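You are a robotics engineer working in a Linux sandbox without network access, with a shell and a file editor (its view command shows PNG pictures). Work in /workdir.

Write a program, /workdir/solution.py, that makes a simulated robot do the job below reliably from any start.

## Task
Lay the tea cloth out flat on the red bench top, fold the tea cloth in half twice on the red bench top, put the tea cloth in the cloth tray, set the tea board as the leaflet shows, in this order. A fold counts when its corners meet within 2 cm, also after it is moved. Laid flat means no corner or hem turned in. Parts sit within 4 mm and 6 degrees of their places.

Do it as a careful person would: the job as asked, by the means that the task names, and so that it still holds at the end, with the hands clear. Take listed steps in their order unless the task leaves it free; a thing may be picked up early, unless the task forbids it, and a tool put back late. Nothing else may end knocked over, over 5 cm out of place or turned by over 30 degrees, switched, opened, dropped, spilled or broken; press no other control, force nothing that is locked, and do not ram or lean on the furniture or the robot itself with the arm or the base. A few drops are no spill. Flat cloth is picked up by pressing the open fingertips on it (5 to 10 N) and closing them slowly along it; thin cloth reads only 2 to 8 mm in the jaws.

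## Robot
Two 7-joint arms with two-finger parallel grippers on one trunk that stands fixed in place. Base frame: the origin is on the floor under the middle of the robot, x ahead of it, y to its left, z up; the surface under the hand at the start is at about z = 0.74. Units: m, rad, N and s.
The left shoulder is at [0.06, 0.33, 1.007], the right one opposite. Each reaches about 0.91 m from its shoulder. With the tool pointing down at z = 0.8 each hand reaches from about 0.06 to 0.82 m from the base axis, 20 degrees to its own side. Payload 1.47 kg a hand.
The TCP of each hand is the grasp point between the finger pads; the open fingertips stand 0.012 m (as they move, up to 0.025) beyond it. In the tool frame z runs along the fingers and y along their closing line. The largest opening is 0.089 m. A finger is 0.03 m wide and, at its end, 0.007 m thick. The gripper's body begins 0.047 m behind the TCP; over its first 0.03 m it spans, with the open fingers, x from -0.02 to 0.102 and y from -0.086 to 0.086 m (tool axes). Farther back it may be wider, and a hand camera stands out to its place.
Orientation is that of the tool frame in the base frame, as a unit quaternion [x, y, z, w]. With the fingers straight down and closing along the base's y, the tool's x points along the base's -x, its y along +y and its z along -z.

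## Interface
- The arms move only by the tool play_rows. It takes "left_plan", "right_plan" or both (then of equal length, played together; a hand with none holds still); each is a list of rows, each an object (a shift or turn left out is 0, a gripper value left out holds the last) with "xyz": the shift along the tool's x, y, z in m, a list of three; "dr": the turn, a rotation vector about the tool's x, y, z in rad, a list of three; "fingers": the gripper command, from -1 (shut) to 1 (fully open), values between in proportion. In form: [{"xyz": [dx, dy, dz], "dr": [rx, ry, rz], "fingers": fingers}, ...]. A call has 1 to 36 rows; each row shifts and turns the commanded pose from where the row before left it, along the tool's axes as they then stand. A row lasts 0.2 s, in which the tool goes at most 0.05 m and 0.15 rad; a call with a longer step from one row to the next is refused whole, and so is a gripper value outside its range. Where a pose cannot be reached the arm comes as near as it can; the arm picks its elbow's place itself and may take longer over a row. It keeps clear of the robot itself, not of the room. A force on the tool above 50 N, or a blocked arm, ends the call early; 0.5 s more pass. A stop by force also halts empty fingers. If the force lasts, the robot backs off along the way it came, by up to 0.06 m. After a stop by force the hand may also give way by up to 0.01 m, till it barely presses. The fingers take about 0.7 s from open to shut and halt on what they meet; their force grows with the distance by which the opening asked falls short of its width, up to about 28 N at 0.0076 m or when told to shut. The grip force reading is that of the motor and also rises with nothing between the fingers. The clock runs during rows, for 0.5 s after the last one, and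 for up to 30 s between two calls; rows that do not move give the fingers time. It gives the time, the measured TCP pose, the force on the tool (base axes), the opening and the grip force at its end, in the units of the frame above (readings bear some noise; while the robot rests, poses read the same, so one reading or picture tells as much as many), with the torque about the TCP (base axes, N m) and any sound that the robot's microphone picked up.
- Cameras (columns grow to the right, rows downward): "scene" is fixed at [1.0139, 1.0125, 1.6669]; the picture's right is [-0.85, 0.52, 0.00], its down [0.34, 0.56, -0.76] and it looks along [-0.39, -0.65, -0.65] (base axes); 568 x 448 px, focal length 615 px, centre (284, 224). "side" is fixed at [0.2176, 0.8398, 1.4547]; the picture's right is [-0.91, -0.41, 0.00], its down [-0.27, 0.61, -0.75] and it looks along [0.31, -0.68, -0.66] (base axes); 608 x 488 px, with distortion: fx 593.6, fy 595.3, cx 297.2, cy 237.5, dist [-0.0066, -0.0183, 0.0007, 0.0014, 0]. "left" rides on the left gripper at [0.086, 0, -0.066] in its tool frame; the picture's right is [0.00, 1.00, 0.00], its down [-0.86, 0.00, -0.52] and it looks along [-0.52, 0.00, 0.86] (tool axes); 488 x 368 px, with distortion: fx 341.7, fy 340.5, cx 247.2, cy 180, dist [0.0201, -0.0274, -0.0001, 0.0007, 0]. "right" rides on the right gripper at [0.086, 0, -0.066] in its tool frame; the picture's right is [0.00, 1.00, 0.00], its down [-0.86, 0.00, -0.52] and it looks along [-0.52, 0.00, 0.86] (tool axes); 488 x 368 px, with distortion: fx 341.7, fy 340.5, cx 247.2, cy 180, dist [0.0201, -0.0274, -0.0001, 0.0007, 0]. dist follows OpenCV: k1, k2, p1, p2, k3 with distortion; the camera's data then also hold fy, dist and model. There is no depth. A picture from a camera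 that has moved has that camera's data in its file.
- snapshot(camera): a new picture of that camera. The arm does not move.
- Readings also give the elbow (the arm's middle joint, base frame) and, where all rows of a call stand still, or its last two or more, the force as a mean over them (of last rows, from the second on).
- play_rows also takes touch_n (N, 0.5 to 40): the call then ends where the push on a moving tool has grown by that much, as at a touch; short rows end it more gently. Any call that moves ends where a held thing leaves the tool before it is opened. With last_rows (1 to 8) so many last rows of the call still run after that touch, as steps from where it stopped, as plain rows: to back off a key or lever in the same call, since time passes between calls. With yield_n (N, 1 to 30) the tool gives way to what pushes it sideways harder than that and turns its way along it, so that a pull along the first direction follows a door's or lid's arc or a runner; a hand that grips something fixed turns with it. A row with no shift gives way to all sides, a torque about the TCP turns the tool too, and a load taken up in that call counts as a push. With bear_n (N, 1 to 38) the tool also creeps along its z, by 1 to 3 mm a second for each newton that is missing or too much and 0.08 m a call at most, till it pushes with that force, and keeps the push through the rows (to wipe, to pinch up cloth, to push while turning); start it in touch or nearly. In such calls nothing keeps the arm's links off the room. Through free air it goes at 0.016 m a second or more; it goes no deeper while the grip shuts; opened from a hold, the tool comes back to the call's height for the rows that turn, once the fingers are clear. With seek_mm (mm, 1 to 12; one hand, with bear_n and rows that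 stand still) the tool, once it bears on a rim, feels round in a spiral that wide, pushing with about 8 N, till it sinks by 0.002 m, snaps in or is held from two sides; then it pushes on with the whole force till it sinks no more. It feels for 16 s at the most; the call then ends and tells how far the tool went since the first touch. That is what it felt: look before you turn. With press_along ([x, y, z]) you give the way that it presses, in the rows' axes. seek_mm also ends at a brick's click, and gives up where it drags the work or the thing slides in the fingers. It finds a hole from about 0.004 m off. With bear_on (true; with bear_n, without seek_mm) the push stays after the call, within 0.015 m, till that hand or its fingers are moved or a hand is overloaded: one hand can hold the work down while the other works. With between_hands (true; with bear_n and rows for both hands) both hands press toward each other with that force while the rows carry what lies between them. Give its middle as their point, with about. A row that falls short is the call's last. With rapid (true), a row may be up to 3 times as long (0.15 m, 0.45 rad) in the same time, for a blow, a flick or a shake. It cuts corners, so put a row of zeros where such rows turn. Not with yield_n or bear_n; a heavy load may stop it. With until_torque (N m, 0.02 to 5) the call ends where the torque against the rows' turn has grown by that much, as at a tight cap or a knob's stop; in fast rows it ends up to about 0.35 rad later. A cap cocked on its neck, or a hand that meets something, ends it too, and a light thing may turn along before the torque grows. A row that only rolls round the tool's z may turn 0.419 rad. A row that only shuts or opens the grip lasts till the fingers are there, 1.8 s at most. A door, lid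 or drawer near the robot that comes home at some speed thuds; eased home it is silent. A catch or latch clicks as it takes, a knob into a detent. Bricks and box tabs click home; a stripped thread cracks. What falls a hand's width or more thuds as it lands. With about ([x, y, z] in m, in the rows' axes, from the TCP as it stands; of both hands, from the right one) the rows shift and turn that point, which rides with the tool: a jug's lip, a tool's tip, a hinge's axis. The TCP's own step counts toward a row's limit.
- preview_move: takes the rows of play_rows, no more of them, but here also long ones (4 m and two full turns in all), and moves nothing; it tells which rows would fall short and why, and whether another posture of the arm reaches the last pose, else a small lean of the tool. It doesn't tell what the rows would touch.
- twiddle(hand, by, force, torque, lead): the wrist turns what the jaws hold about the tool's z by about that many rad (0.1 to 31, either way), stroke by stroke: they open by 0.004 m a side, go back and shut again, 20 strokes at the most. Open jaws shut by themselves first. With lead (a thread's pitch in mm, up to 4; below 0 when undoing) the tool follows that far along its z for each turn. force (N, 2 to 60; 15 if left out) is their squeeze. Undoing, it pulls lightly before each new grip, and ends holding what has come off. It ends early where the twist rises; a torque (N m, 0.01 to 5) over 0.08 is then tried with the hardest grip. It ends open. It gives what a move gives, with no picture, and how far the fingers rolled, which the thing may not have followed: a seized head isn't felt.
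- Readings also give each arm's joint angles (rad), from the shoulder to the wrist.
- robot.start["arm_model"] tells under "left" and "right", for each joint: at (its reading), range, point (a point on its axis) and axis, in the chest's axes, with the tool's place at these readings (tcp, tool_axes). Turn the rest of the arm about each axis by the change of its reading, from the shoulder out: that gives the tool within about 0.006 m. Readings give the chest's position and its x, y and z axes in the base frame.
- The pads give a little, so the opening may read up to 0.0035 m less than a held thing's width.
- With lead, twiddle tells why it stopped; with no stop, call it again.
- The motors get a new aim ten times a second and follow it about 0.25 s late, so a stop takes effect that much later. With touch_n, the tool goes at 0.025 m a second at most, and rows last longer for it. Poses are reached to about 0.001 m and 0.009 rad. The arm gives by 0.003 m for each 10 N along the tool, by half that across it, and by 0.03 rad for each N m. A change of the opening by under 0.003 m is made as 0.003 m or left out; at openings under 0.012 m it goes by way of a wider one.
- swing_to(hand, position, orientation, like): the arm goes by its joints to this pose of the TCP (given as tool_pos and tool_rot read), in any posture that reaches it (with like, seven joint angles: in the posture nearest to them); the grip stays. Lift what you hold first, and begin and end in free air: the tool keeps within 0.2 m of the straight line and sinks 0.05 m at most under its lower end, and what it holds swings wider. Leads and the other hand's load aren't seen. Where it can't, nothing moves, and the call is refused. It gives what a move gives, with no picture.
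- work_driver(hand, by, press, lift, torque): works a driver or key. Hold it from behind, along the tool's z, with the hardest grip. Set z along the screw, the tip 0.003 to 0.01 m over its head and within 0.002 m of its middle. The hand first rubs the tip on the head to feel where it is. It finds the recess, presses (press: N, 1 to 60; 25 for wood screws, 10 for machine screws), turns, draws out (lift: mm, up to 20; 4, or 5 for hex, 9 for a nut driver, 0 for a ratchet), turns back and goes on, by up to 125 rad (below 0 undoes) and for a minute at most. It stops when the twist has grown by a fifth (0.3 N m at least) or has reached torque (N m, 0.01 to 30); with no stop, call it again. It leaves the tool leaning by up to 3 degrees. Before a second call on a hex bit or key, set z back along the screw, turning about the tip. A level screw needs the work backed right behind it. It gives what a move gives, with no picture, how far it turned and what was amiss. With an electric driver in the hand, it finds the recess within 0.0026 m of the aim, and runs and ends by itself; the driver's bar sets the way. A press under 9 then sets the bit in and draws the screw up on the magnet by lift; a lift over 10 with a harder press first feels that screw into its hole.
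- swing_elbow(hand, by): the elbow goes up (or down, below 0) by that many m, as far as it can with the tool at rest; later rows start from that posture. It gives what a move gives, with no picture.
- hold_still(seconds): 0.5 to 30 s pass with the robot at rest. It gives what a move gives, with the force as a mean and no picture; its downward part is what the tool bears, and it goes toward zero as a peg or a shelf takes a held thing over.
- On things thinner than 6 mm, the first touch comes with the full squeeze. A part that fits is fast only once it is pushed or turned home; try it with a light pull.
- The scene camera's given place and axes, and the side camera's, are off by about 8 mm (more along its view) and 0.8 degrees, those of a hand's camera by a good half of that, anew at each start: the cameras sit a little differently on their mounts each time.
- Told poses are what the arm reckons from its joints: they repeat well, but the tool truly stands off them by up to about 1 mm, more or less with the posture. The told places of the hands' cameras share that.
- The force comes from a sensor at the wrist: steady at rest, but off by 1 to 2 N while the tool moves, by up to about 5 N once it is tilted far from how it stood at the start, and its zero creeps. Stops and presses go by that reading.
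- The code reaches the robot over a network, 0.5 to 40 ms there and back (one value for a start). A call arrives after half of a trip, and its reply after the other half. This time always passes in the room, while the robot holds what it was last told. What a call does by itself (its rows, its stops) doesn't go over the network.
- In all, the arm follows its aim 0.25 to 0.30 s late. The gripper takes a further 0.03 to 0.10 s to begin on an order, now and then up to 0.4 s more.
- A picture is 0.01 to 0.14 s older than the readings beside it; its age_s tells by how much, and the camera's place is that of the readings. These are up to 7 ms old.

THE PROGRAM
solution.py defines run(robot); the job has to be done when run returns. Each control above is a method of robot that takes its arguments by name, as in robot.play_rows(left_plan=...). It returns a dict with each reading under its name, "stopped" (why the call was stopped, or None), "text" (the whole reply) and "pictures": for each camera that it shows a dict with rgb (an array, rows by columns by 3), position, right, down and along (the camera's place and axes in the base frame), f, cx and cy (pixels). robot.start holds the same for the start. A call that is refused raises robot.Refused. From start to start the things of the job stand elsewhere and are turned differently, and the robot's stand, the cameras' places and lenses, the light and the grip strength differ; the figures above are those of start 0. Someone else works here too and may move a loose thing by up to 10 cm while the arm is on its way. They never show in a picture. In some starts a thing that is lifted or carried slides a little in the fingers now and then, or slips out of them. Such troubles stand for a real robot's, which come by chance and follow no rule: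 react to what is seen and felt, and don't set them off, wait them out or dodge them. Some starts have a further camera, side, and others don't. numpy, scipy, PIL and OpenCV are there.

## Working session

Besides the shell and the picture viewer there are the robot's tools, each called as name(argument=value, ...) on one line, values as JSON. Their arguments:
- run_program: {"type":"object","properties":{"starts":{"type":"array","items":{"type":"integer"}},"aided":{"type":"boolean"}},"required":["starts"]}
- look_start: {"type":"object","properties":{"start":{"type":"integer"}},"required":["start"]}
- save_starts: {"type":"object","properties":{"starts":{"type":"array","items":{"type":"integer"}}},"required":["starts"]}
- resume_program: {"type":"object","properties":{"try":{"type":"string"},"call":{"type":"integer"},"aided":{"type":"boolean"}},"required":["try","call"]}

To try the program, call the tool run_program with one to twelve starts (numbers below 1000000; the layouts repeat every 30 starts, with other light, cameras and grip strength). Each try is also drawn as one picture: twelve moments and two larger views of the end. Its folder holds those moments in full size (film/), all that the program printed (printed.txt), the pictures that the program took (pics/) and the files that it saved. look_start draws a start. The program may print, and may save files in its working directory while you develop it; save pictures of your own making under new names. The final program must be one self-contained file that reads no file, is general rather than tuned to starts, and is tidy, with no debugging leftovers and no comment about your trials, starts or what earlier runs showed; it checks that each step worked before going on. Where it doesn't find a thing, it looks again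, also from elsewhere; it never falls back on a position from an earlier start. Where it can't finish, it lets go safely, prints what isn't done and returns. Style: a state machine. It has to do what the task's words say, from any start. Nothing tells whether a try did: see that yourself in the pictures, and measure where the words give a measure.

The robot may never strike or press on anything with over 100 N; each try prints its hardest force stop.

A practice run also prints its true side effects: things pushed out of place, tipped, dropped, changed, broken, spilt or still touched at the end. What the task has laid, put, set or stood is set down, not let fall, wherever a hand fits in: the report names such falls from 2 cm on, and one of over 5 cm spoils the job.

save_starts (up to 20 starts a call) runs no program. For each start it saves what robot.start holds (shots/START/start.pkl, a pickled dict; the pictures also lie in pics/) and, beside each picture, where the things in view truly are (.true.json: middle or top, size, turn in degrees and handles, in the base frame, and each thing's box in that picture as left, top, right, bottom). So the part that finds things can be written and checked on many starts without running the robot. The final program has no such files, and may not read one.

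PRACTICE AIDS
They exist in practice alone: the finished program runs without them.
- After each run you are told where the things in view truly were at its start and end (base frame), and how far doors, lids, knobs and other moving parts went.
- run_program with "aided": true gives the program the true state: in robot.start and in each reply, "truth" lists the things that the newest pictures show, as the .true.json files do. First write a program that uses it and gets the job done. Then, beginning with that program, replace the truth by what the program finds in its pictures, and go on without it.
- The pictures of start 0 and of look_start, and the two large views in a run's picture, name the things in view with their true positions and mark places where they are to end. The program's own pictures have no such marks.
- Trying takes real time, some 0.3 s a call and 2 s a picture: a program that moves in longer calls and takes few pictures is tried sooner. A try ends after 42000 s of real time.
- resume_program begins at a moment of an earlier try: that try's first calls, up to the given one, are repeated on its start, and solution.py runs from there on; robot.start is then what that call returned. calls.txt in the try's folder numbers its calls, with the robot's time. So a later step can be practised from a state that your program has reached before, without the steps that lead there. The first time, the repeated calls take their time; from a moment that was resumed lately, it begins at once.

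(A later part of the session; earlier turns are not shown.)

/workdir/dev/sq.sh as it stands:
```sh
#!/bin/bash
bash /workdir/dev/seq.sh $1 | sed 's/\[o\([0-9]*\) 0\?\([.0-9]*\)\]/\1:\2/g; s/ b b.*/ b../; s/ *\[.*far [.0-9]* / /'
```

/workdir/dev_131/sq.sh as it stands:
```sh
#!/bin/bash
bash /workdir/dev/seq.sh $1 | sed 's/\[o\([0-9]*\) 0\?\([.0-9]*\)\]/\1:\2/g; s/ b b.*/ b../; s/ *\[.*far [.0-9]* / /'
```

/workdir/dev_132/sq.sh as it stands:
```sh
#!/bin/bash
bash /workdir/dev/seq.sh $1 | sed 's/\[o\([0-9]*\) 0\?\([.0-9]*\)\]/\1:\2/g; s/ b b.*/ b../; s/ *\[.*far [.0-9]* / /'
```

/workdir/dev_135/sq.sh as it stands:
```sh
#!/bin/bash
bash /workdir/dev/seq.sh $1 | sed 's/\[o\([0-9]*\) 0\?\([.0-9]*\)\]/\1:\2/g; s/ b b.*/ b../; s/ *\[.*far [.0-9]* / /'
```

```bash
cd /workdir; dev/sq.sh 136; for f in runs/136_*/log.txt; do echo "== $f"; grep -E "TROUBLE|SHORT|WOUND|stow q|max3d" $f | cut -c1-170 | tail -12; done
```

```text
440 wall 1102  ccccccccc 1:.24 sl 2:.3 D 3:.41 A 4:.89 S 5:.89 S 6:.94 S 7:.99 fold@321 <7> <8> stow@384 <8> judge_tray <9> survey
441 wall 1093  ccccccc 1:.27 sl 2:.35 D 3:.45 A 4:.8 A 5:.78 E 6:.96 S 7:1.0 fold@272 <7> <7> stow@334 <7> judge_tray <19> survey
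442 wall 1563  c !(grip on the) survey c !(cup is not) survey ccccccc shift_heap survey c 2:.27 sl 3:.26 D 4:.4 A 5:.88 S 6:.91 E 7:.85 S 8:.96 S 9:.99 E 10:.98 S 11:1.0 fold@589 <7> <6> stow@653 <6> judge_tray <7> survey
443 wall 1129  cccc !(grip on the) survey cccc 1:.24 sl 2:.26 D 3:.42 A 4:.9 S 5:.96 S 6:1.0 fold@304 <16> <16> stow@366 <16> judge_tray <18> survey
444 wall 1417  cc !(grip on the) survey cccc 1:.25 sl 2:.27 D 3:.31 A 4:.8 A 5:.74 E 6:.8 t 7:.87 S 8:.85 E 9:.9 S 10:.51 D 11:.51 A 12:.9 S 13:.99 fold@405 <11> <10> stow@468 <10> judge_tray <11> survey
445 wall 1379  ccccccc 1:.23 sl 2:.27 D 3:.38 A 4:.8 S 5:.86 S 6:.89 E 7:.95 S 8:.99 S 9:1.0 fold@331 <9> <9> stow@406 <9> !(grip does not) survey c 22:.26 <9> stow@485 <9> judge_tray <9> survey
446 wall 1186  cccc !(grip on the) survey cccccc 1:.19 sl 2:.23 D 3:.33 sl 4:.37 D 5:.36 A 6:.9 S 7:.99 S 8:.99 fold@370 <9> <8> stow@432 <8> judge_tray <6> survey
447 wall 1894  cccccccc 1:.28 sl 2:.3 D 3:.42 A 4:.78 A 5:.7 E 6:.79 t 7:.83 S 8:.73 sl 9:.86 S 10:.87 E 11:.81 S 12:.87 E 13:.86 S 14:.91 S 15:.88 E 16:.87 S 17:.89 E 18:.89 S 19:.89 E 20:.9 S 21:.89 E 22:.89 A 23:.95 S 24:.97 S 25:.99 fold@656 <9> <9> stow@718
448 wall 1124  ccc !(grip on the) survey cccccc 1:.25 sl 2:.28 D 3:.44 A 4:.89 S 5:.97 S 6:1.0 fold@337 <6> <6> stow@401 <6> judge_tray <6> survey
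452 wall 1144  cccccc !(grip on the) survey ccc 1:.22 sl 2:.25 D 3:.38 A 4:.83 S 5:.95 S 6:.99 fold@324 <5> <6> stow@387 <6> judge_tray <9> survey
456 wall 1109  cccccccc 1:.26 sl 2:.29 D 3:.34 A 4:.86 S 5:.99 S 6:.98 fold@280 <6> <6> stow@344 <6> judge_tray <6> survey
469 wall 1412  c shift_heap survey ccccccccc 2:.23 sl 3:.35 D 4:.39 A 5:.75 A 6:.83 S 7:.89 S 8:.98 S 9:.99 S 10:1.0 fold@411 <8> <9> stow@475 <9> judge_tray <7> survey
== runs/136_start440/log.txt
raised max2d 298 max3d 298 [[-14 148 6] [13 -146 7] [14 -148 7] [-13 146 1]] top .841
in max2d 298 max3d 298 [[-14 148 6] [13 -146 7] [14 -148 7] [-13 146 1]] top .841
shut max2d 296 max3d 296 [[-22 146 6] [20 -143 5] [22 -147 5] [-21 143 1]] top .841
flat max2d 278 max3d 283 [[-3 140 6] [4 -138 57] [0 -138 56] [-2 138 1]] top .797
held max2d 15 max3d 50 [[-1 8 6] [4 -5 49] [-2 -7 50] [0 5 1]] top .794
      max2d 7 max3d 8 [[1 -1 2] [1 4 4] [-4 1 5] [2 -4 1]] top .763
      max2d 8 max3d 9 [[1 -1 2] [1 4 4] [-4 1 5] [2 -4 1]] top .763
      max2d 8 max3d 9 [[1 -1 2] [1 4 4] [-4 1 5] [2 -4 1]] top .763
stow q [-.026  .426  .567]
      max2d 9 max3d 9 [[2 1 7] [-2 4 9] [-3 0 10] [3 -3 6]] top .766
== runs/136_start441/log.txt
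raised max2d 294 max3d 294 [[12 -147 6] [-10 147 1] [-14 147 3] [11 -147 8]] top .842
in max2d 294 max3d 294 [[12 -147 6] [-10 147 1] [-14 147 3] [11 -147 8]] top .842
shut max2d 292 max3d 293 [[19 -146 8] [-15 145 1] [-19 145 3] [15 -144 10]] top .842
flat max2d 274 max3d 279 [[1 -137 52] [3 137 1] [-1 137 3] [-3 -136 55]] top .795
held max2d 18 max3d 44 [[6 -8 42] [-3 6 1] [-6 6 3] [4 -5 39]] top .793
      max2d 7 max3d 7 [[1 -4 5] [0 1 1] [-4 1 3] [3 2 4]] top .758
      max2d 7 max3d 7 [[0 -3 5] [0 1 1] [-4 1 3] [3 2 4]] top .758
      max2d 7 max3d 7 [[0 -3 5] [0 1 1] [-4 1 3] [3 2 4]] top .758
stow q [-.021  .515  .682]
      max2d 19 max3d 19 [[1 11 10] [1 -8 6] [0 -4 7] [-1 0 8]] top .77
== runs/136_start442/log.txt
TROUBLE the grip on the cup is not right [.42  .58  1.079] [ .519 -.235  .831] call 63
TROUBLE the cup is not where it was [.419 .58  1.081] [ .501 -.279  .885] call 145
raised max2d 299 max3d 299 [[11 -150 1] [-8 146 1] [-11 148 4] [8 -144 2]] top .842
in max2d 299 max3d 299 [[11 -150 1] [-8 146 1] [-11 148 4] [8 -144 2]] top .842
shut max2d 297 max3d 297 [[17 -148 1] [-15 145 1] [-18 147 4] [14 -143 2]] top .842
flat max2d 287 max3d 290 [[-2 -145 44] [3 140 1] [0 142 4] [-1 -137 42]] top .797
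held max2d 38 max3d 68 [[-1 -19 59] [1 17 1] [-1 19 4] [0 -16 48]] top .799
      max2d 7 max3d 17 [[-3 -3 17] [2 0 1] [0 3 3] [1 -1 16]] top .757
      max2d 6 max3d 15 [[-3 -3 15] [2 1 1] [0 3 3] [1 -1 15]] top .756
      max2d 6 max3d 15 [[-3 -3 15] [2 1 1] [0 3 3] [1 -1 15]] top .756
stow q [-.059  .391  .621]
      max2d 7 max3d 18 [[3 -3 23] [0 0 6] [-3 1 8] [2 0 23]] top .763
== runs/136_start443/log.txt
TROUBLE the grip on the strainer is not right [.42  .581 1.079] [ .502 -.15   .848] call 114
raised max2d 294 max3d 294 [[-14 145 10] [10 -142 7] [15 -148 9] [-11 144 1]] top .841
in max2d 294 max3d 294 [[-14 145 10] [11 -142 7] [15 -148 9] [-11 144 1]] top .841
shut max2d 295 max3d 295 [[-20 144 10] [15 -140 5] [21 -148 4] [-17 144 1]] top .84
flat max2d 281 max3d 284 [[-1 140 10] [-2 -139 49] [1 -141 50] [3 139 1]] top .793
held max2d 22 max3d 56 [[-4 1 11] [6 10 29] [-1 -11 56] [-1 1 1]] top .796
      max2d 16 max3d 16 [[1 -5 2] [1 10 1] [-6 -1 4] [5 -6 1]] top .766
      max2d 16 max3d 16 [[2 -5 2] [1 10 1] [-7 0 4] [4 -6 1]] top .766
      max2d 16 max3d 16 [[2 -5 2] [1 10 1] [-7 0 4] [4 -6 1]] top .766
stow q [.539 .424 .129]
      max2d 18 max3d 18 [[6 0 7] [-10 1 6] [-6 -2 8] [8 1 6]] top .765
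== runs/136_start444/log.txt
TROUBLE the grip on the strainer is not right [.42 .58 1.08] [ .48  -.191  .848] call 85
raised max2d 297 max3d 297 [[11 -149 1] [-10 147 1] [-12 146 4] [11 -144 11]] top .842
in max2d 297 max3d 297 [[11 -149 1] [-10 147 1] [-12 146 4] [11 -144 11]] top .842
shut max2d 294 max3d 294 [[17 -147 1] [-16 145 1] [-19 144 4] [17 -141 10]] top .842
flat max2d 289 max3d 291 [[-5 -147 34] [5 142 1] [2 141 4] [-3 -135 43]] top .792
held max2d 27 max3d 48 [[-5 -16 40] [0 11 1] [-2 11 6] [7 -6 32]] top .793
      max2d 11 max3d 20 [[-1 -6 17] [1 5 1] [-1 4 4] [2 -3 6]] top .759
      max2d 10 max3d 17 [[-1 -6 15] [1 4 1] [-1 4 3] [2 -3 5]] top .759
      max2d 10 max3d 17 [[-1 -6 15] [1 4 1] [-1 4 3] [2 -3 5]] top .759
stow q [-.133  .375  .639]
      max2d 11 max3d 18 [[6 -2 21] [-4 0 6] [-5 1 8] [3 1 10]] top .761
== runs/136_start445/log.txt
in max2d 299 max3d 299 [[-19 149 1] [-17 146 3] [18 -148 3] [19 -146 1]] top .843
shut max2d 298 max3d 298 [[-22 147 1] [-20 145 3] [18 -148 3] [24 -145 1]] top .843
flat max2d 291 max3d 294 [[-4 146 1] [-3 142 4] [2 -145 43] [6 -144 32]] top .802
held max2d 39 max3d 67 [[0 15 1] [2 11 4] [0 -1 49] [-2 -24 55]] top .798
      max2d 9 max3d 9 [[2 2 1] [4 -3 3] [0 5 4] [-4 -4 6]] top .76
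      max2d 9 max3d 10 [[2 2 1] [4 -2 3] [-1 5 4] [-4 -4 7]] top .76
      max2d 9 max3d 10 [[2 2 1] [4 -2 3] [-1 5 4] [-4 -4 7]] top .76
TROUBLE the grip does not hold all layers [.477 .057 .801] [ .491 -.549  1.08 ] call 438
      max2d 9 max3d 10 [[2 2 1] [3 -3 3] [-1 4 4] [-4 -4 7]] top .756
      max2d 9 max3d 10 [[2 2 1] [3 -3 3] [-1 4 4] [-4 -4 7]] top .756
stow q [.422 .333 .213]
      max2d 9 max3d 9 [[-1 2 6] [3 2 8] [-4 1 9] [3 -4 12]] top .761
== runs/136_start446/log.txt
TROUBLE the grip on the cup is not right [.421 .58  1.08 ] [ .573 -.251  .832] call 117
raised max2d 296 max3d 296 [[-14 147 8] [11 -145 3] [12 -148 1] [-8 147 1]] top .842
in max2d 296 max3d 296 [[-14 147 8] [11 -145 3] [12 -148 1] [-8 147 1]] top .842
shut max2d 295 max3d 295 [[-22 145 9] [18 -142 3] [20 -147 1] [-17 145 1]] top .842
flat max2d 281 max3d 286 [[-3 139 9] [2 -138 51] [0 -142 52] [2 139 1]] top .797
held max2d 25 max3d 60 [[-3 11 9] [2 -8 45] [-1 -14 55] [2 11 1]] top .795
      max2d 9 max3d 10 [[-1 2 5] [1 -1 6] [-3 -3 7] [4 2 1]] top .766
      max2d 8 max3d 9 [[-2 3 5] [1 -1 6] [-3 -3 6] [3 2 1]] top .766
      max2d 8 max3d 9 [[-2 3 5] [1 -1 6] [-3 -3 6] [3 2 1]] top .766
stow q [.59  .545 .19 ]
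      max2d 6 max3d 6 [[-4 0 10] [0 1 11] [2 -1 11] [0 0 6]] top .764
== runs/136_start447/log.txt
raised max2d 297 max3d 297 [[9 -149 3] [12 -145 1] [-9 147 1] [-12 146 2]] top .844
in max2d 297 max3d 297 [[9 -149 3] [12 -145 1] [-9 147 1] [-12 146 2]] top .844
shut max2d 297 max3d 297 [[13 -148 4] [21 -145 1] [-16 148 1] [-18 146 2]] top .842
flat max2d 292 max3d 293 [[-6 -142 40] [4 -146 27] [2 146 1] [0 144 2]] top .794
held max2d 27 max3d 53 [[-1 -4 44] [2 -16 47] [0 11 1] [-2 9 2]] top .789
      max2d 9 max3d 10 [[1 6 4] [2 -3 6] [0 -1 1] [-2 -3 2]] top .78
      max2d 9 max3d 10 [[1 6 4] [1 -3 7] [-1 -1 1] [-2 -3 2]] top .781
== runs/136_start448/log.txt
TROUBLE the grip on the lid is not right [.42  .58  1.081] [ .394 -.205  .834] call 104
raised max2d 297 max3d 297 [[-12 148 6] [10 -147 3] [12 -148 1] [-10 148 1]] top .842
in max2d 297 max3d 297 [[-12 148 6] [10 -147 3] [12 -148 1] [-10 148 1]] top .842
shut max2d 296 max3d 296 [[-21 146 6] [18 -145 2] [20 -147 1] [-19 146 1]] top .843
flat max2d 284 max3d 288 [[-3 142 6] [3 -140 51] [2 -143 51] [-1 142 1]] top .798
held max2d 21 max3d 59 [[-3 9 6] [4 -4 49] [-1 -12 56] [-1 9 1]] top .796
      max2d 6 max3d 7 [[-1 -2 3] [1 4 4] [-2 1 6] [1 -3 1]] top .762
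      max2d 6 max3d 7 [[-1 -2 3] [1 4 4] [-2 1 5] [2 -3 1]] top .762
      max2d 6 max3d 7 [[-1 -2 3] [1 4 4] [-2 1 5] [2 -3 1]] top .762
stow q [-.044  .443  .663]
      max2d 6 max3d 7 [[1 -2 8] [0 4 9] [-2 -2 11] [0 -2 6]] top .77
== runs/136_start452/log.txt
TROUBLE the grip on the strainer is not right [.42  .58  1.081] [ .577 -.051  .848] call 152
WOUND [-.452  .003  1.421]
raised max2d 298 max3d 298 [[-9 147 9] [8 -145 4] [10 -149 3] [-10 148 1]] top .842
in max2d 298 max3d 298 [[-9 147 9] [8 -145 4] [10 -149 3] [-10 148 1]] top .842
shut max2d 294 max3d 294 [[-15 143 9] [13 -140 3] [18 -147 1] [-16 145 1]] top .841
flat max2d 282 max3d 286 [[3 139 9] [-2 -139 48] [-5 -141 48] [2 141 1]] top .796
held max2d 20 max3d 51 [[-1 8 9] [4 -7 42] [-1 -10 48] [-2 10 1]] top .792
      max2d 5 max3d 7 [[0 1 4] [3 -1 5] [-1 -3 6] [-1 2 1]] top .763
      max2d 6 max3d 8 [[-1 1 4] [2 -1 5] [-1 -3 6] [-1 3 1]] top .763
      max2d 6 max3d 8 [[-1 1 4] [2 -1 5] [-1 -3 6] [-1 3 1]] top .763
stow q [.529 .384 .086]
      max2d 9 max3d 11 [[-3 1 10] [3 4 11] [5 -3 11] [-5 0 6]] top .764
== runs/136_start456/log.txt
raised max2d 300 max3d 300 [[-13 149 7] [12 -146 3] [15 -150 1] [-12 146 1]] top .842
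in max2d 300 max3d 300 [[-13 149 7] [12 -146 3] [15 -150 1] [-12 146 1]] top .842
shut max2d 299 max3d 299 [[-20 147 7] [16 -142 3] [21 -149 1] [-19 143 1]] top .842
flat max2d 286 max3d 289 [[-1 142 7] [1 -138 48] [-1 -144 50] [0 140 1]] top .798
held max2d 15 max3d 51 [[-1 8 7] [2 -5 44] [-2 -7 51] [0 5 1]] top .797
      max2d 6 max3d 8 [[0 0 3] [1 2 4] [-3 1 5] [1 -4 1]] top .763
      max2d 6 max3d 8 [[0 0 3] [1 2 4] [-3 1 5] [1 -4 1]] top .762
      max2d 6 max3d 8 [[0 0 3] [1 2 4] [-3 1 5] [1 -4 1]] top .762
stow q [.042 .581 .553]
      max2d 6 max3d 7 [[0 0 8] [1 2 9] [-1 0 11] [1 -4 6]] top .764
== runs/136_start469/log.txt
raised max2d 297 max3d 297 [[-11 148 7] [9 -146 4] [10 -148 2] [-9 146 1]] top .843
in max2d 297 max3d 297 [[-11 148 7] [9 -146 4] [10 -148 2] [-9 146 1]] top .843
shut max2d 291 max3d 291 [[-21 143 7] [17 -138 4] [22 -146 1] [-18 142 1]] top .843
flat max2d 293 max3d 294 [[-4 145 7] [3 -142 40] [2 -148 31] [-2 144 1]] top .794
held max2d 24 max3d 58 [[-3 11 7] [5 -5 51] [0 -13 55] [-1 9 1]] top .795
      max2d 8 max3d 10 [[-1 1 3] [3 3 4] [-4 -3 10] [2 -1 1]] top .765
      max2d 9 max3d 10 [[0 1 3] [3 3 4] [-4 -3 9] [2 -1 1]] top .765
      max2d 9 max3d 10 [[0 1 3] [3 3 4] [-4 -3 9] [2 -1 1]] top .765
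stow q [-.009  .485  .625]
      max2d 7 max3d 9 [[0 1 8] [-1 3 9] [1 -4 13] [2 1 6]] top .765
```

```bash
cd /workdir; cat dev/folds3.py; for p in 133 136; do python3 dev/folds3.py $p; done; sed -n '/^class Folder/,$p' dev/m_cloth.py
```

```text
import sys,glob,re,numpy as np; sys.path.insert(0,'/workdir/dev')
from ld import *
np.set_printoptions(precision=2,suppress=True,linewidth=150)
def arr(l): return np.array([[float(v) for v in g.split()] for g in re.findall(r'\[([-\d ]+)\]',l)])
A=[]
for p in sys.argv[1:]:
  for d in sorted(glob.glob('/workdir/runs/%s_*'%p)):
    s=open(d+'/log.txt').read()
    for m in re.finditer(r'chord (\S+) tip to far end (\S+) length (\S+)\n(flat.*)\n(?:[^h].*\n)*?(held max.*)\n(?:.*\n){0,4}?\s+o\d+ sides (\[.*?\]).*\n(\s+max2d.*)\n(?:(?!chord).*\n){0,40}?> judge_tray.*\n(?:.*\n){0,3}?(\s+max2d.*)\n',s):
        F,E,T=[arr(m.group(k)) for k in (4,7,8)]
        j=load(states(d.split('/')[-1])[-1])[0]; yaws=j.bench.track[1]; a=yaws[-1]
        T[:,:2]=T[:,:2]@np.array([[np.cos(a),-np.sin(a)],[np.sin(a),np.cos(a)]])
        lo=np.argsort(-F[:,1]); b=lo[:2][np.argmin(F[lo[:2],2])]; two=[k for k in lo[:2] if k!=b][0]; o=[b,two,(b+2)%4,(two+2)%4]
        f=lambda X:' '.join(('%3d,%3d,%2d|'%tuple(x)) for x in (X[o]-X[two]*[1,1,0])[[0,2,3]])+' %2d'%np.linalg.norm(X[:,None]-X[None],axis=-1).max()
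        print(d[-12:].replace('_start','.'),m.group(2),'end',f(E),' tray',f(T),'turn %.1f max %.1f'%(a,yaws.max()))
        A.append([X[o][2:].mean(0)-X[o][:2].mean(0) for X in (E,T)])
A=np.array(A); print(A.mean(0),A.std(0),(A[:,1]-A[:,0]).mean(0),(A[:,1]-A[:,0]).std(0))
clock 07:18:49
133.414 .256 end   3, -1, 1|  -5, 10, 3|  -6,  2, 6| 13  tray   2,  0, 6|  -4,  9, 9|  -4,  1,12| 12 turn 1.4 max 1.4
133.415 .253 end   3, -2, 1|   1, -1, 5|   1, -5, 6|  6  tray   0, -2, 6|   1,  0, 9|   0, -5,11|  5 turn 1.3 max 1.3
133.416 .254 end   3, -2, 1|   6, -2, 5|   2, -3, 6|  6  tray   0, -2, 6|   2, -2,10|  -1, -6,11|  7 turn 1.6 max 1.6
133.417 .259 end   3, -2, 1|  -1,  7, 4|  -5,  0, 6| 10  tray   2, -2, 6|   1,  9, 9|   0,  4,11| 12 turn 1.5 max 1.5
133.418 .254 end   3, -1, 1|   4,  0, 4|   1,  1, 6|  5  tray   1,  0, 6|   2,  0, 9|   0,  0,11|  5 turn 0.4 max 1.2
133.419 .256 end   3, -2, 1|   2,  3, 3|  -2,  2, 5|  7  tray   2, -2, 6|   2,  4, 9|   0,  2,10|  7 turn 1.3 max 1.3
133.420 .255 end   2, -4, 1|   1,  8, 6|   0,  8, 7| 13  tray   1, -4, 6|   2,  7,11|   1,  6,12| 12 turn 1.7 max 1.7
133.422 .244 end   1,  1, 1|   6,  3, 3|   2, -7, 5| 10  tray   0,  0, 6|   8,  4, 8|   4,-10,11| 15 turn 1.1 max 1.5
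133.424 .254 end   3,  1, 1|   2,  7, 4|  -5,  1, 6|  9  tray   2,  0, 6|   2,  7, 9|  -1,  1,10|  8 turn 1.6 max 1.6
133.435 .255 end   2, -2, 1|   6,  5, 4|   5,  5, 6|  9  tray  -6, -4, 6|   3,  2, 8|   1,  1,10| 12 turn 1.4 max 1.4
[[-0.55  2.9   3.  ]
 [ 0.81  2.98  2.95]] [[3.43 3.9  0.55]
 [3.11 4.42 0.57]] [ 1.36  0.08 -0.05] [1.77 1.67 0.57]
clock 07:18:50
136.440 .256 end   1, -3, 1|   0,  5, 4|  -5,  2, 5|  8  tray   0, -4, 6|  -2,  4, 9|  -4,  1,10|  9 turn 0.5 max 1.3
136.441 .254 end   4,  0, 1|   7,  1, 4|   5, -5, 5|  7  tray  -3, -2, 6|   3,  2, 8|  14,  3,10| 19 turn 1.3 max 1.3
136.442 .253 end   2, -3, 1|   1, -4,16|  -3, -6,17| 17  tray   0, -3, 6|   1, -4,23|   0, -7,23| 17 turn 1.0 max 1.2
136.443 .263 end   4, -1, 1|   0, 15, 1|  -7,  4, 4| 16  tray   1, -1, 6|   0, 16, 6|  -3, 11, 8| 18 turn 1.4 max 1.4
136.444 .253 end   2,  1, 1|   3, -7, 6|   0,-10,17| 19  tray   0, -1, 6|   0, -7,10|  -1,-11,21| 18 turn 1.4 max 1.4
136.445 .248 end  -2,  5, 1|  -4,  8, 4|  -8, -1, 6| 10  tray  -1,  3, 6|  -2,  6, 9|  -5, -1,12|  9 turn 1.3 max 1.3
136.446 .252 end   5,  0, 1|   2, -3, 6|  -2, -5, 7| 10  tray   0, -3, 6|   1, -3,11|   0, -6,11|  6 turn 1.6 max 1.6
136.448 .254 end   2, -1, 1|   2,  6, 4|  -1,  3, 6|  7  tray   0,  0, 6|   2,  5, 9|  -2,  1,11|  6 turn 0.5 max 1.1
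136.452 .253 end  -1,  1, 1|   3, -2, 5|  -1, -4, 6|  7  tray  -1,  1, 6|   5, -3,11|   0, -8,11| 11 turn 1.1 max 1.5
136.456 .253 end   1, -4, 1|   1,  2, 4|  -3,  1, 5|  7  tray   0, -4, 6|   1,  1, 9|   0,  0,11|  6 turn 0.1 max 1.4
136.469 .253 end   3, -2, 1|   4,  2, 4|  -3, -4,10| 11  tray   0, -1, 6|   1,  1, 9|  -4, -3,13|  8 turn 1.1 max 1.2
[[-1.36  0.23  4.55]
 [ 0.32  0.65  4.55]] [[2.63 5.12 3.7 ]
 [3.87 6.29 4.05]] [1.68 0.42 0.  ] [2.   2.58 0.64]
class Folder(Cloth):
    """Folds the flat cloth and puts it away."""

    def fold_first(self, sight):
        """Lifts the middle line at both hems and lays the halves down together, keeping hold of it.
        Returns where the loose corners should lie."""
        arms = self.arms
        ends = {hand: sight.middles[np.argmax(SIDE[hand] * sight.middles[:, 1])] for hand in HANDS}
        line = unit(ends["left"] - ends["right"])
        ends = {hand: ends[hand] - SIDE[hand] * 0.012 * line for hand in HANDS}
        way, todo = across(line), HANDS
        for aside in (0, 0.003, -0.003):
            self.pinch({hand: (ends[hand] + way * (aside - 0.0235), way, angle_of(-SIDE[hand] * line)) for hand in todo}, 0.04, 0, 0.01)
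            todo = [hand for hand in todo if arms.width(hand) > 0.005]
            if not todo:
                break
            self.unpinch(todo, 0.04, 0)
        else:
            raise Trouble("the middle line does not come up cleanly")
        half = np.array([0, norm(ends["left"] - ends["right"]) / 2])
        track = lay_track(0.137, np.clip(self.bench.fold[0] - 0.41, 0.03, 0.06))
        ways = {}
        for hand in HANDS:
            lay = [tips_at(hand, self.bench.fold + SIDE[hand] * half - [far, 0], max(high, 0.02), -SIDE[hand] * PI / 2,
                           [-0.8 * (1 - (high - 0.01) / track[0][1]), 0]) for far, high in track]
            ways[hand] = [tips_at(hand, arms.tip(hand), 0.19, arms.pose(hand)[3]), lay[0] + [0, 0, 0.03, 0, 0, 0], *lay]
        arms.move({hand: way[:3] for hand, way in ways.items()}, step=0.03)
        arms.wait(0.5)
        arms.move({hand: way[3:] for hand, way in ways.items()}, step=0.02)
        return self.bench.fold + np.array([[-0.129, -CLOTH_SIDE / 2], [-0.129, CLOTH_SIDE / 2]])

    def loose_corners(self, expected):
        """The loose corners at the right and the left end of the once-folded cloth."""
        corners = self.look("left", expected.mean(0) + [0.04, 0], 0.42).corners
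        found = np.array([min([corner.at for corner in corners] + [place + 1], key=lambda at: norm(at - place)) for place in expected])
        dbg(log, "loose", found, "off", (found - expected) * 1000)
        if norm(found - expected).max() > 0.04:
            raise Trouble("the first fold is not clean")
        return found

    def take_side(self, corners):
        """The left hand raises the fold, so that the right can take the short side by its faces."""
        arms = self.arms
        self.slip_off("left", 0.016, tips_at("left", arms.tip("left") + [0.02, 0, 0], 0.12, -PI / 2))
        strip = Strip(self.loose_corners(corners))
        along, back, at = strip.along, strip.back, strip.at

        def ridge(a, b, high, lean=0.4):
            return tips_at("left", at(a, b), high, angle_of(-along), -0.5 * along - lean * back)

        def side(a, high=0.026):
            return pose_at("right", above(at(a, 0.077), high), angle_of(-back) + 1.2, 1.1 * along, tip_length(SIDE_OPENING))

        arms.move({"left": ridge(0.117, 0.135, 0.14)}, width=0.045)
        arms.move({"right": tips_at("right", at(0.024, 0.107), 0.06, angle_of(along), -0.5 * back), "left": ridge(0.117, 0.135, 0.1)}, step=0.02)
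        arms.move({"left": ridge(0.085, 0.11, 0.025)}, step=0.015)
        arms.grip(["left"], 0)
        dbg(st, arms, "ridge", ["left"])
        if not self.holds("left"):
            raise Trouble("the fold was missed")
        self.slip_off("right", 0.016, tips_at("right", at(-0.05, 0.13), 0.13, angle_of(along) + 0.3, 0.3 * along - 0.2 * back), side(-0.04, 0.1))
        arms.move({"left": ridge(0.091, 0.09, 0.068)}, step=0.015)
        for depth in (0.036, 0.045):
            arms.move({"right": side(-0.035, 0.04)}, width=SIDE_OPENING)
            dbg(side_shot, arms, "right", "raised")
            arms.move({"right": [side(-0.015), side(depth)]}, step=0.01)
            dbg(side_shot, arms, "right", "in")
            arms.grip(["right"], 0)
            dbg(st, arms, "side", ["right"])
            dbg(side_shot, arms, "right", "shut")
            if 0.0018 < arms.width("right") < 0.005:
                break
            arms.grip(["right"], SIDE_OPENING)
            arms.move({"right": side(-0.015)}, step=0.01, rapid=False)
        else:
            raise Trouble("the short side was not taken whole")
        arms.move({"right": strip.holding(depth - 0.005, 0.055, 0.026, 0.7), "left": ridge(0.077, 0.122, 0.018, 0.6)}, step=0.01)
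        self.slip_off("left", 0.02, ridge(0.177, 0.14, 0.15, 0))
        arms.shift(["right"], np.r_[-0.015 * along, 0], step=0.01)
        return strip.corners

    def fold_second(self, corners):
        """Turns over the short side that the right hand holds. Returns the middle of the folded cloth."""
        arms, strip = self.arms, Strip(self.loose_corners(corners))
        chord, length = strip.back @ (arms.tip("right")[:2] - strip.corners[0]), norm(strip.corners[1] - strip.corners[0])
        dbg(log, "chord %.3f tip to far end %.3f length %.3f" % (chord, norm(arms.tip("right")[:2] - strip.corners[1] - chord * strip.back), length))
        dbg(side_shot, arms, "right", "flat")
        arms.park(["left"])
        end = length - np.interp(norm(arms.tip("right")[:2] - strip.at(length, chord)), *FLAP_IN_JAWS)
        arms.move({"right": [strip.holding(end - to_go, chord + b, high, lean) for to_go, b, high, lean in FLAP_TRACK]}, step=0.02)
        dbg(scene_spread, arms, "held")
        self.slip_off("right", 0.02, tips_at("right", strip.at(end + 0.04, chord + 0.02), 0.11, angle_of(-strip.back)))
        self.retire(["right"])
        return strip.at(0.75 * length, CLOTH_SIDE / 4)

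    def check(self, at, bearing, tray=None):
        """Looks whether the cloth lies cleanly folded, in doubt twice. Returns the verdict and the sight."""
        for distance in (0.35, 0.3):
            sight = self.look("left", at, distance, 0.013 if tray else 0.008, tray)
            dbg(log, "notch %.3f" % sight.corner_gap(bearing))
            if sight.is_folded(bearing) and not (tray and tray.distance(sight.edge).max() > 0.008):
                return True, sight
        return False, sight

    def pat_corners(self, sight):
        """Brushes the loose corners outward and presses them down."""
        arms = self.arms
        corner = sight.quad[np.argmax(sight.quad @ [-1, 1])]
        inward = unit(sight.centre - corner)
        yaw = self.grip_yaw("left", corner, inward)
        arms.move({"left": [tips_at("left", corner + far * inward, high, yaw) for far, high in ((0.055, 0.1), (0.055, 0.018), (0.018, 0.016))]}, width=0)
        arms.shift(["left"], [0, 0, -0.02], step=0.004, touch_n=3)
        arms.nudge({"left": [np.zeros(3)] * 10}, bear_n=6)
        self.lift_off(["left"])

    def squeeze_edge(self, edge, way, yaw):
        """Takes all layers at an edge, with one finger on them and the other on the bench. Returns how far in it holds."""
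        arms = self.arms
        for depth in (0.043, 0.05, 0.038):
            width = depth + 0.008
            middle = edge + way * (depth - width / 2)
            arms.move({"left": [pose_at("left", above(middle, z), yaw, 0.1 * way, tip_length(width)) for z in (0.08, 0.035)]}, width=width)
            arms.shift(["left"], [0, 0, BENCH_Z - 0.008 - arms.tip("left")[2]], step=0.005, touch_n=3)
            self.inward["left"] = rotation(arms.pose("left")).T @ np.r_[way, 0]
            self.slide_jaws(["left"], np.r_[np.arange(width, 0.0125, -0.004), 0], 1, 7)
            dbg(st, arms, "shut", ["left"])
            arms.shift(["left"], [0, 0, 0.015], step=0.0075)
            dbg(st, arms, "edge", ["left"])
            if 0.0028 < arms.width("left") < 0.011:
                return depth
            self.unpinch(["left"], width, 1, 0.004)
        raise Trouble("the grip does not hold all layers")

    def stow(self, edge, places, yaws):
        """Takes the folded cloth by the edge of its first fold and draws it over the bench and the tray's rim."""
        arms = self.arms
        ways = np.c_[np.cos(yaws), np.sin(yaws)]
        arms.move({"left": tips_at("left", edge, 0.14, yaws[0] + PI / 2)})
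        depth = self.squeeze_edge(edge, -ways[0], yaws[0] + PI / 2)
        spots = places + ((arms.tip("left")[:2] - places[0]) @ ways[0]) * ways
        to_go = np.r_[np.cumsum(norm(np.diff(spots, axis=0))[::-1])[::-1], 0]
        heights = np.interp(to_go, [0, 0.03, 0.08, 0.2, 0.28], [0.016, 0.04, 0.06, 0.06, 0.02])
        leans = np.interp(heights, [0.016, 0.06], [-0.1, 0.6])[:, None] * ways
        poses = [tips_at("left", *stage) for stage in zip(spots, heights, yaws + PI / 2, leans)]
        dbg(log, "stow q", np.array(arms.last["left_joint angles"][:3]))
        try:
            arms.move({"left": poses[1:]}, step=0.02)
        finally:
            dbg(log, "in tray q", np.array(arms.last["left_joint angles"][:3]))
            self.unpinch(["left"], depth + 0.004, 1, 0.009)
```

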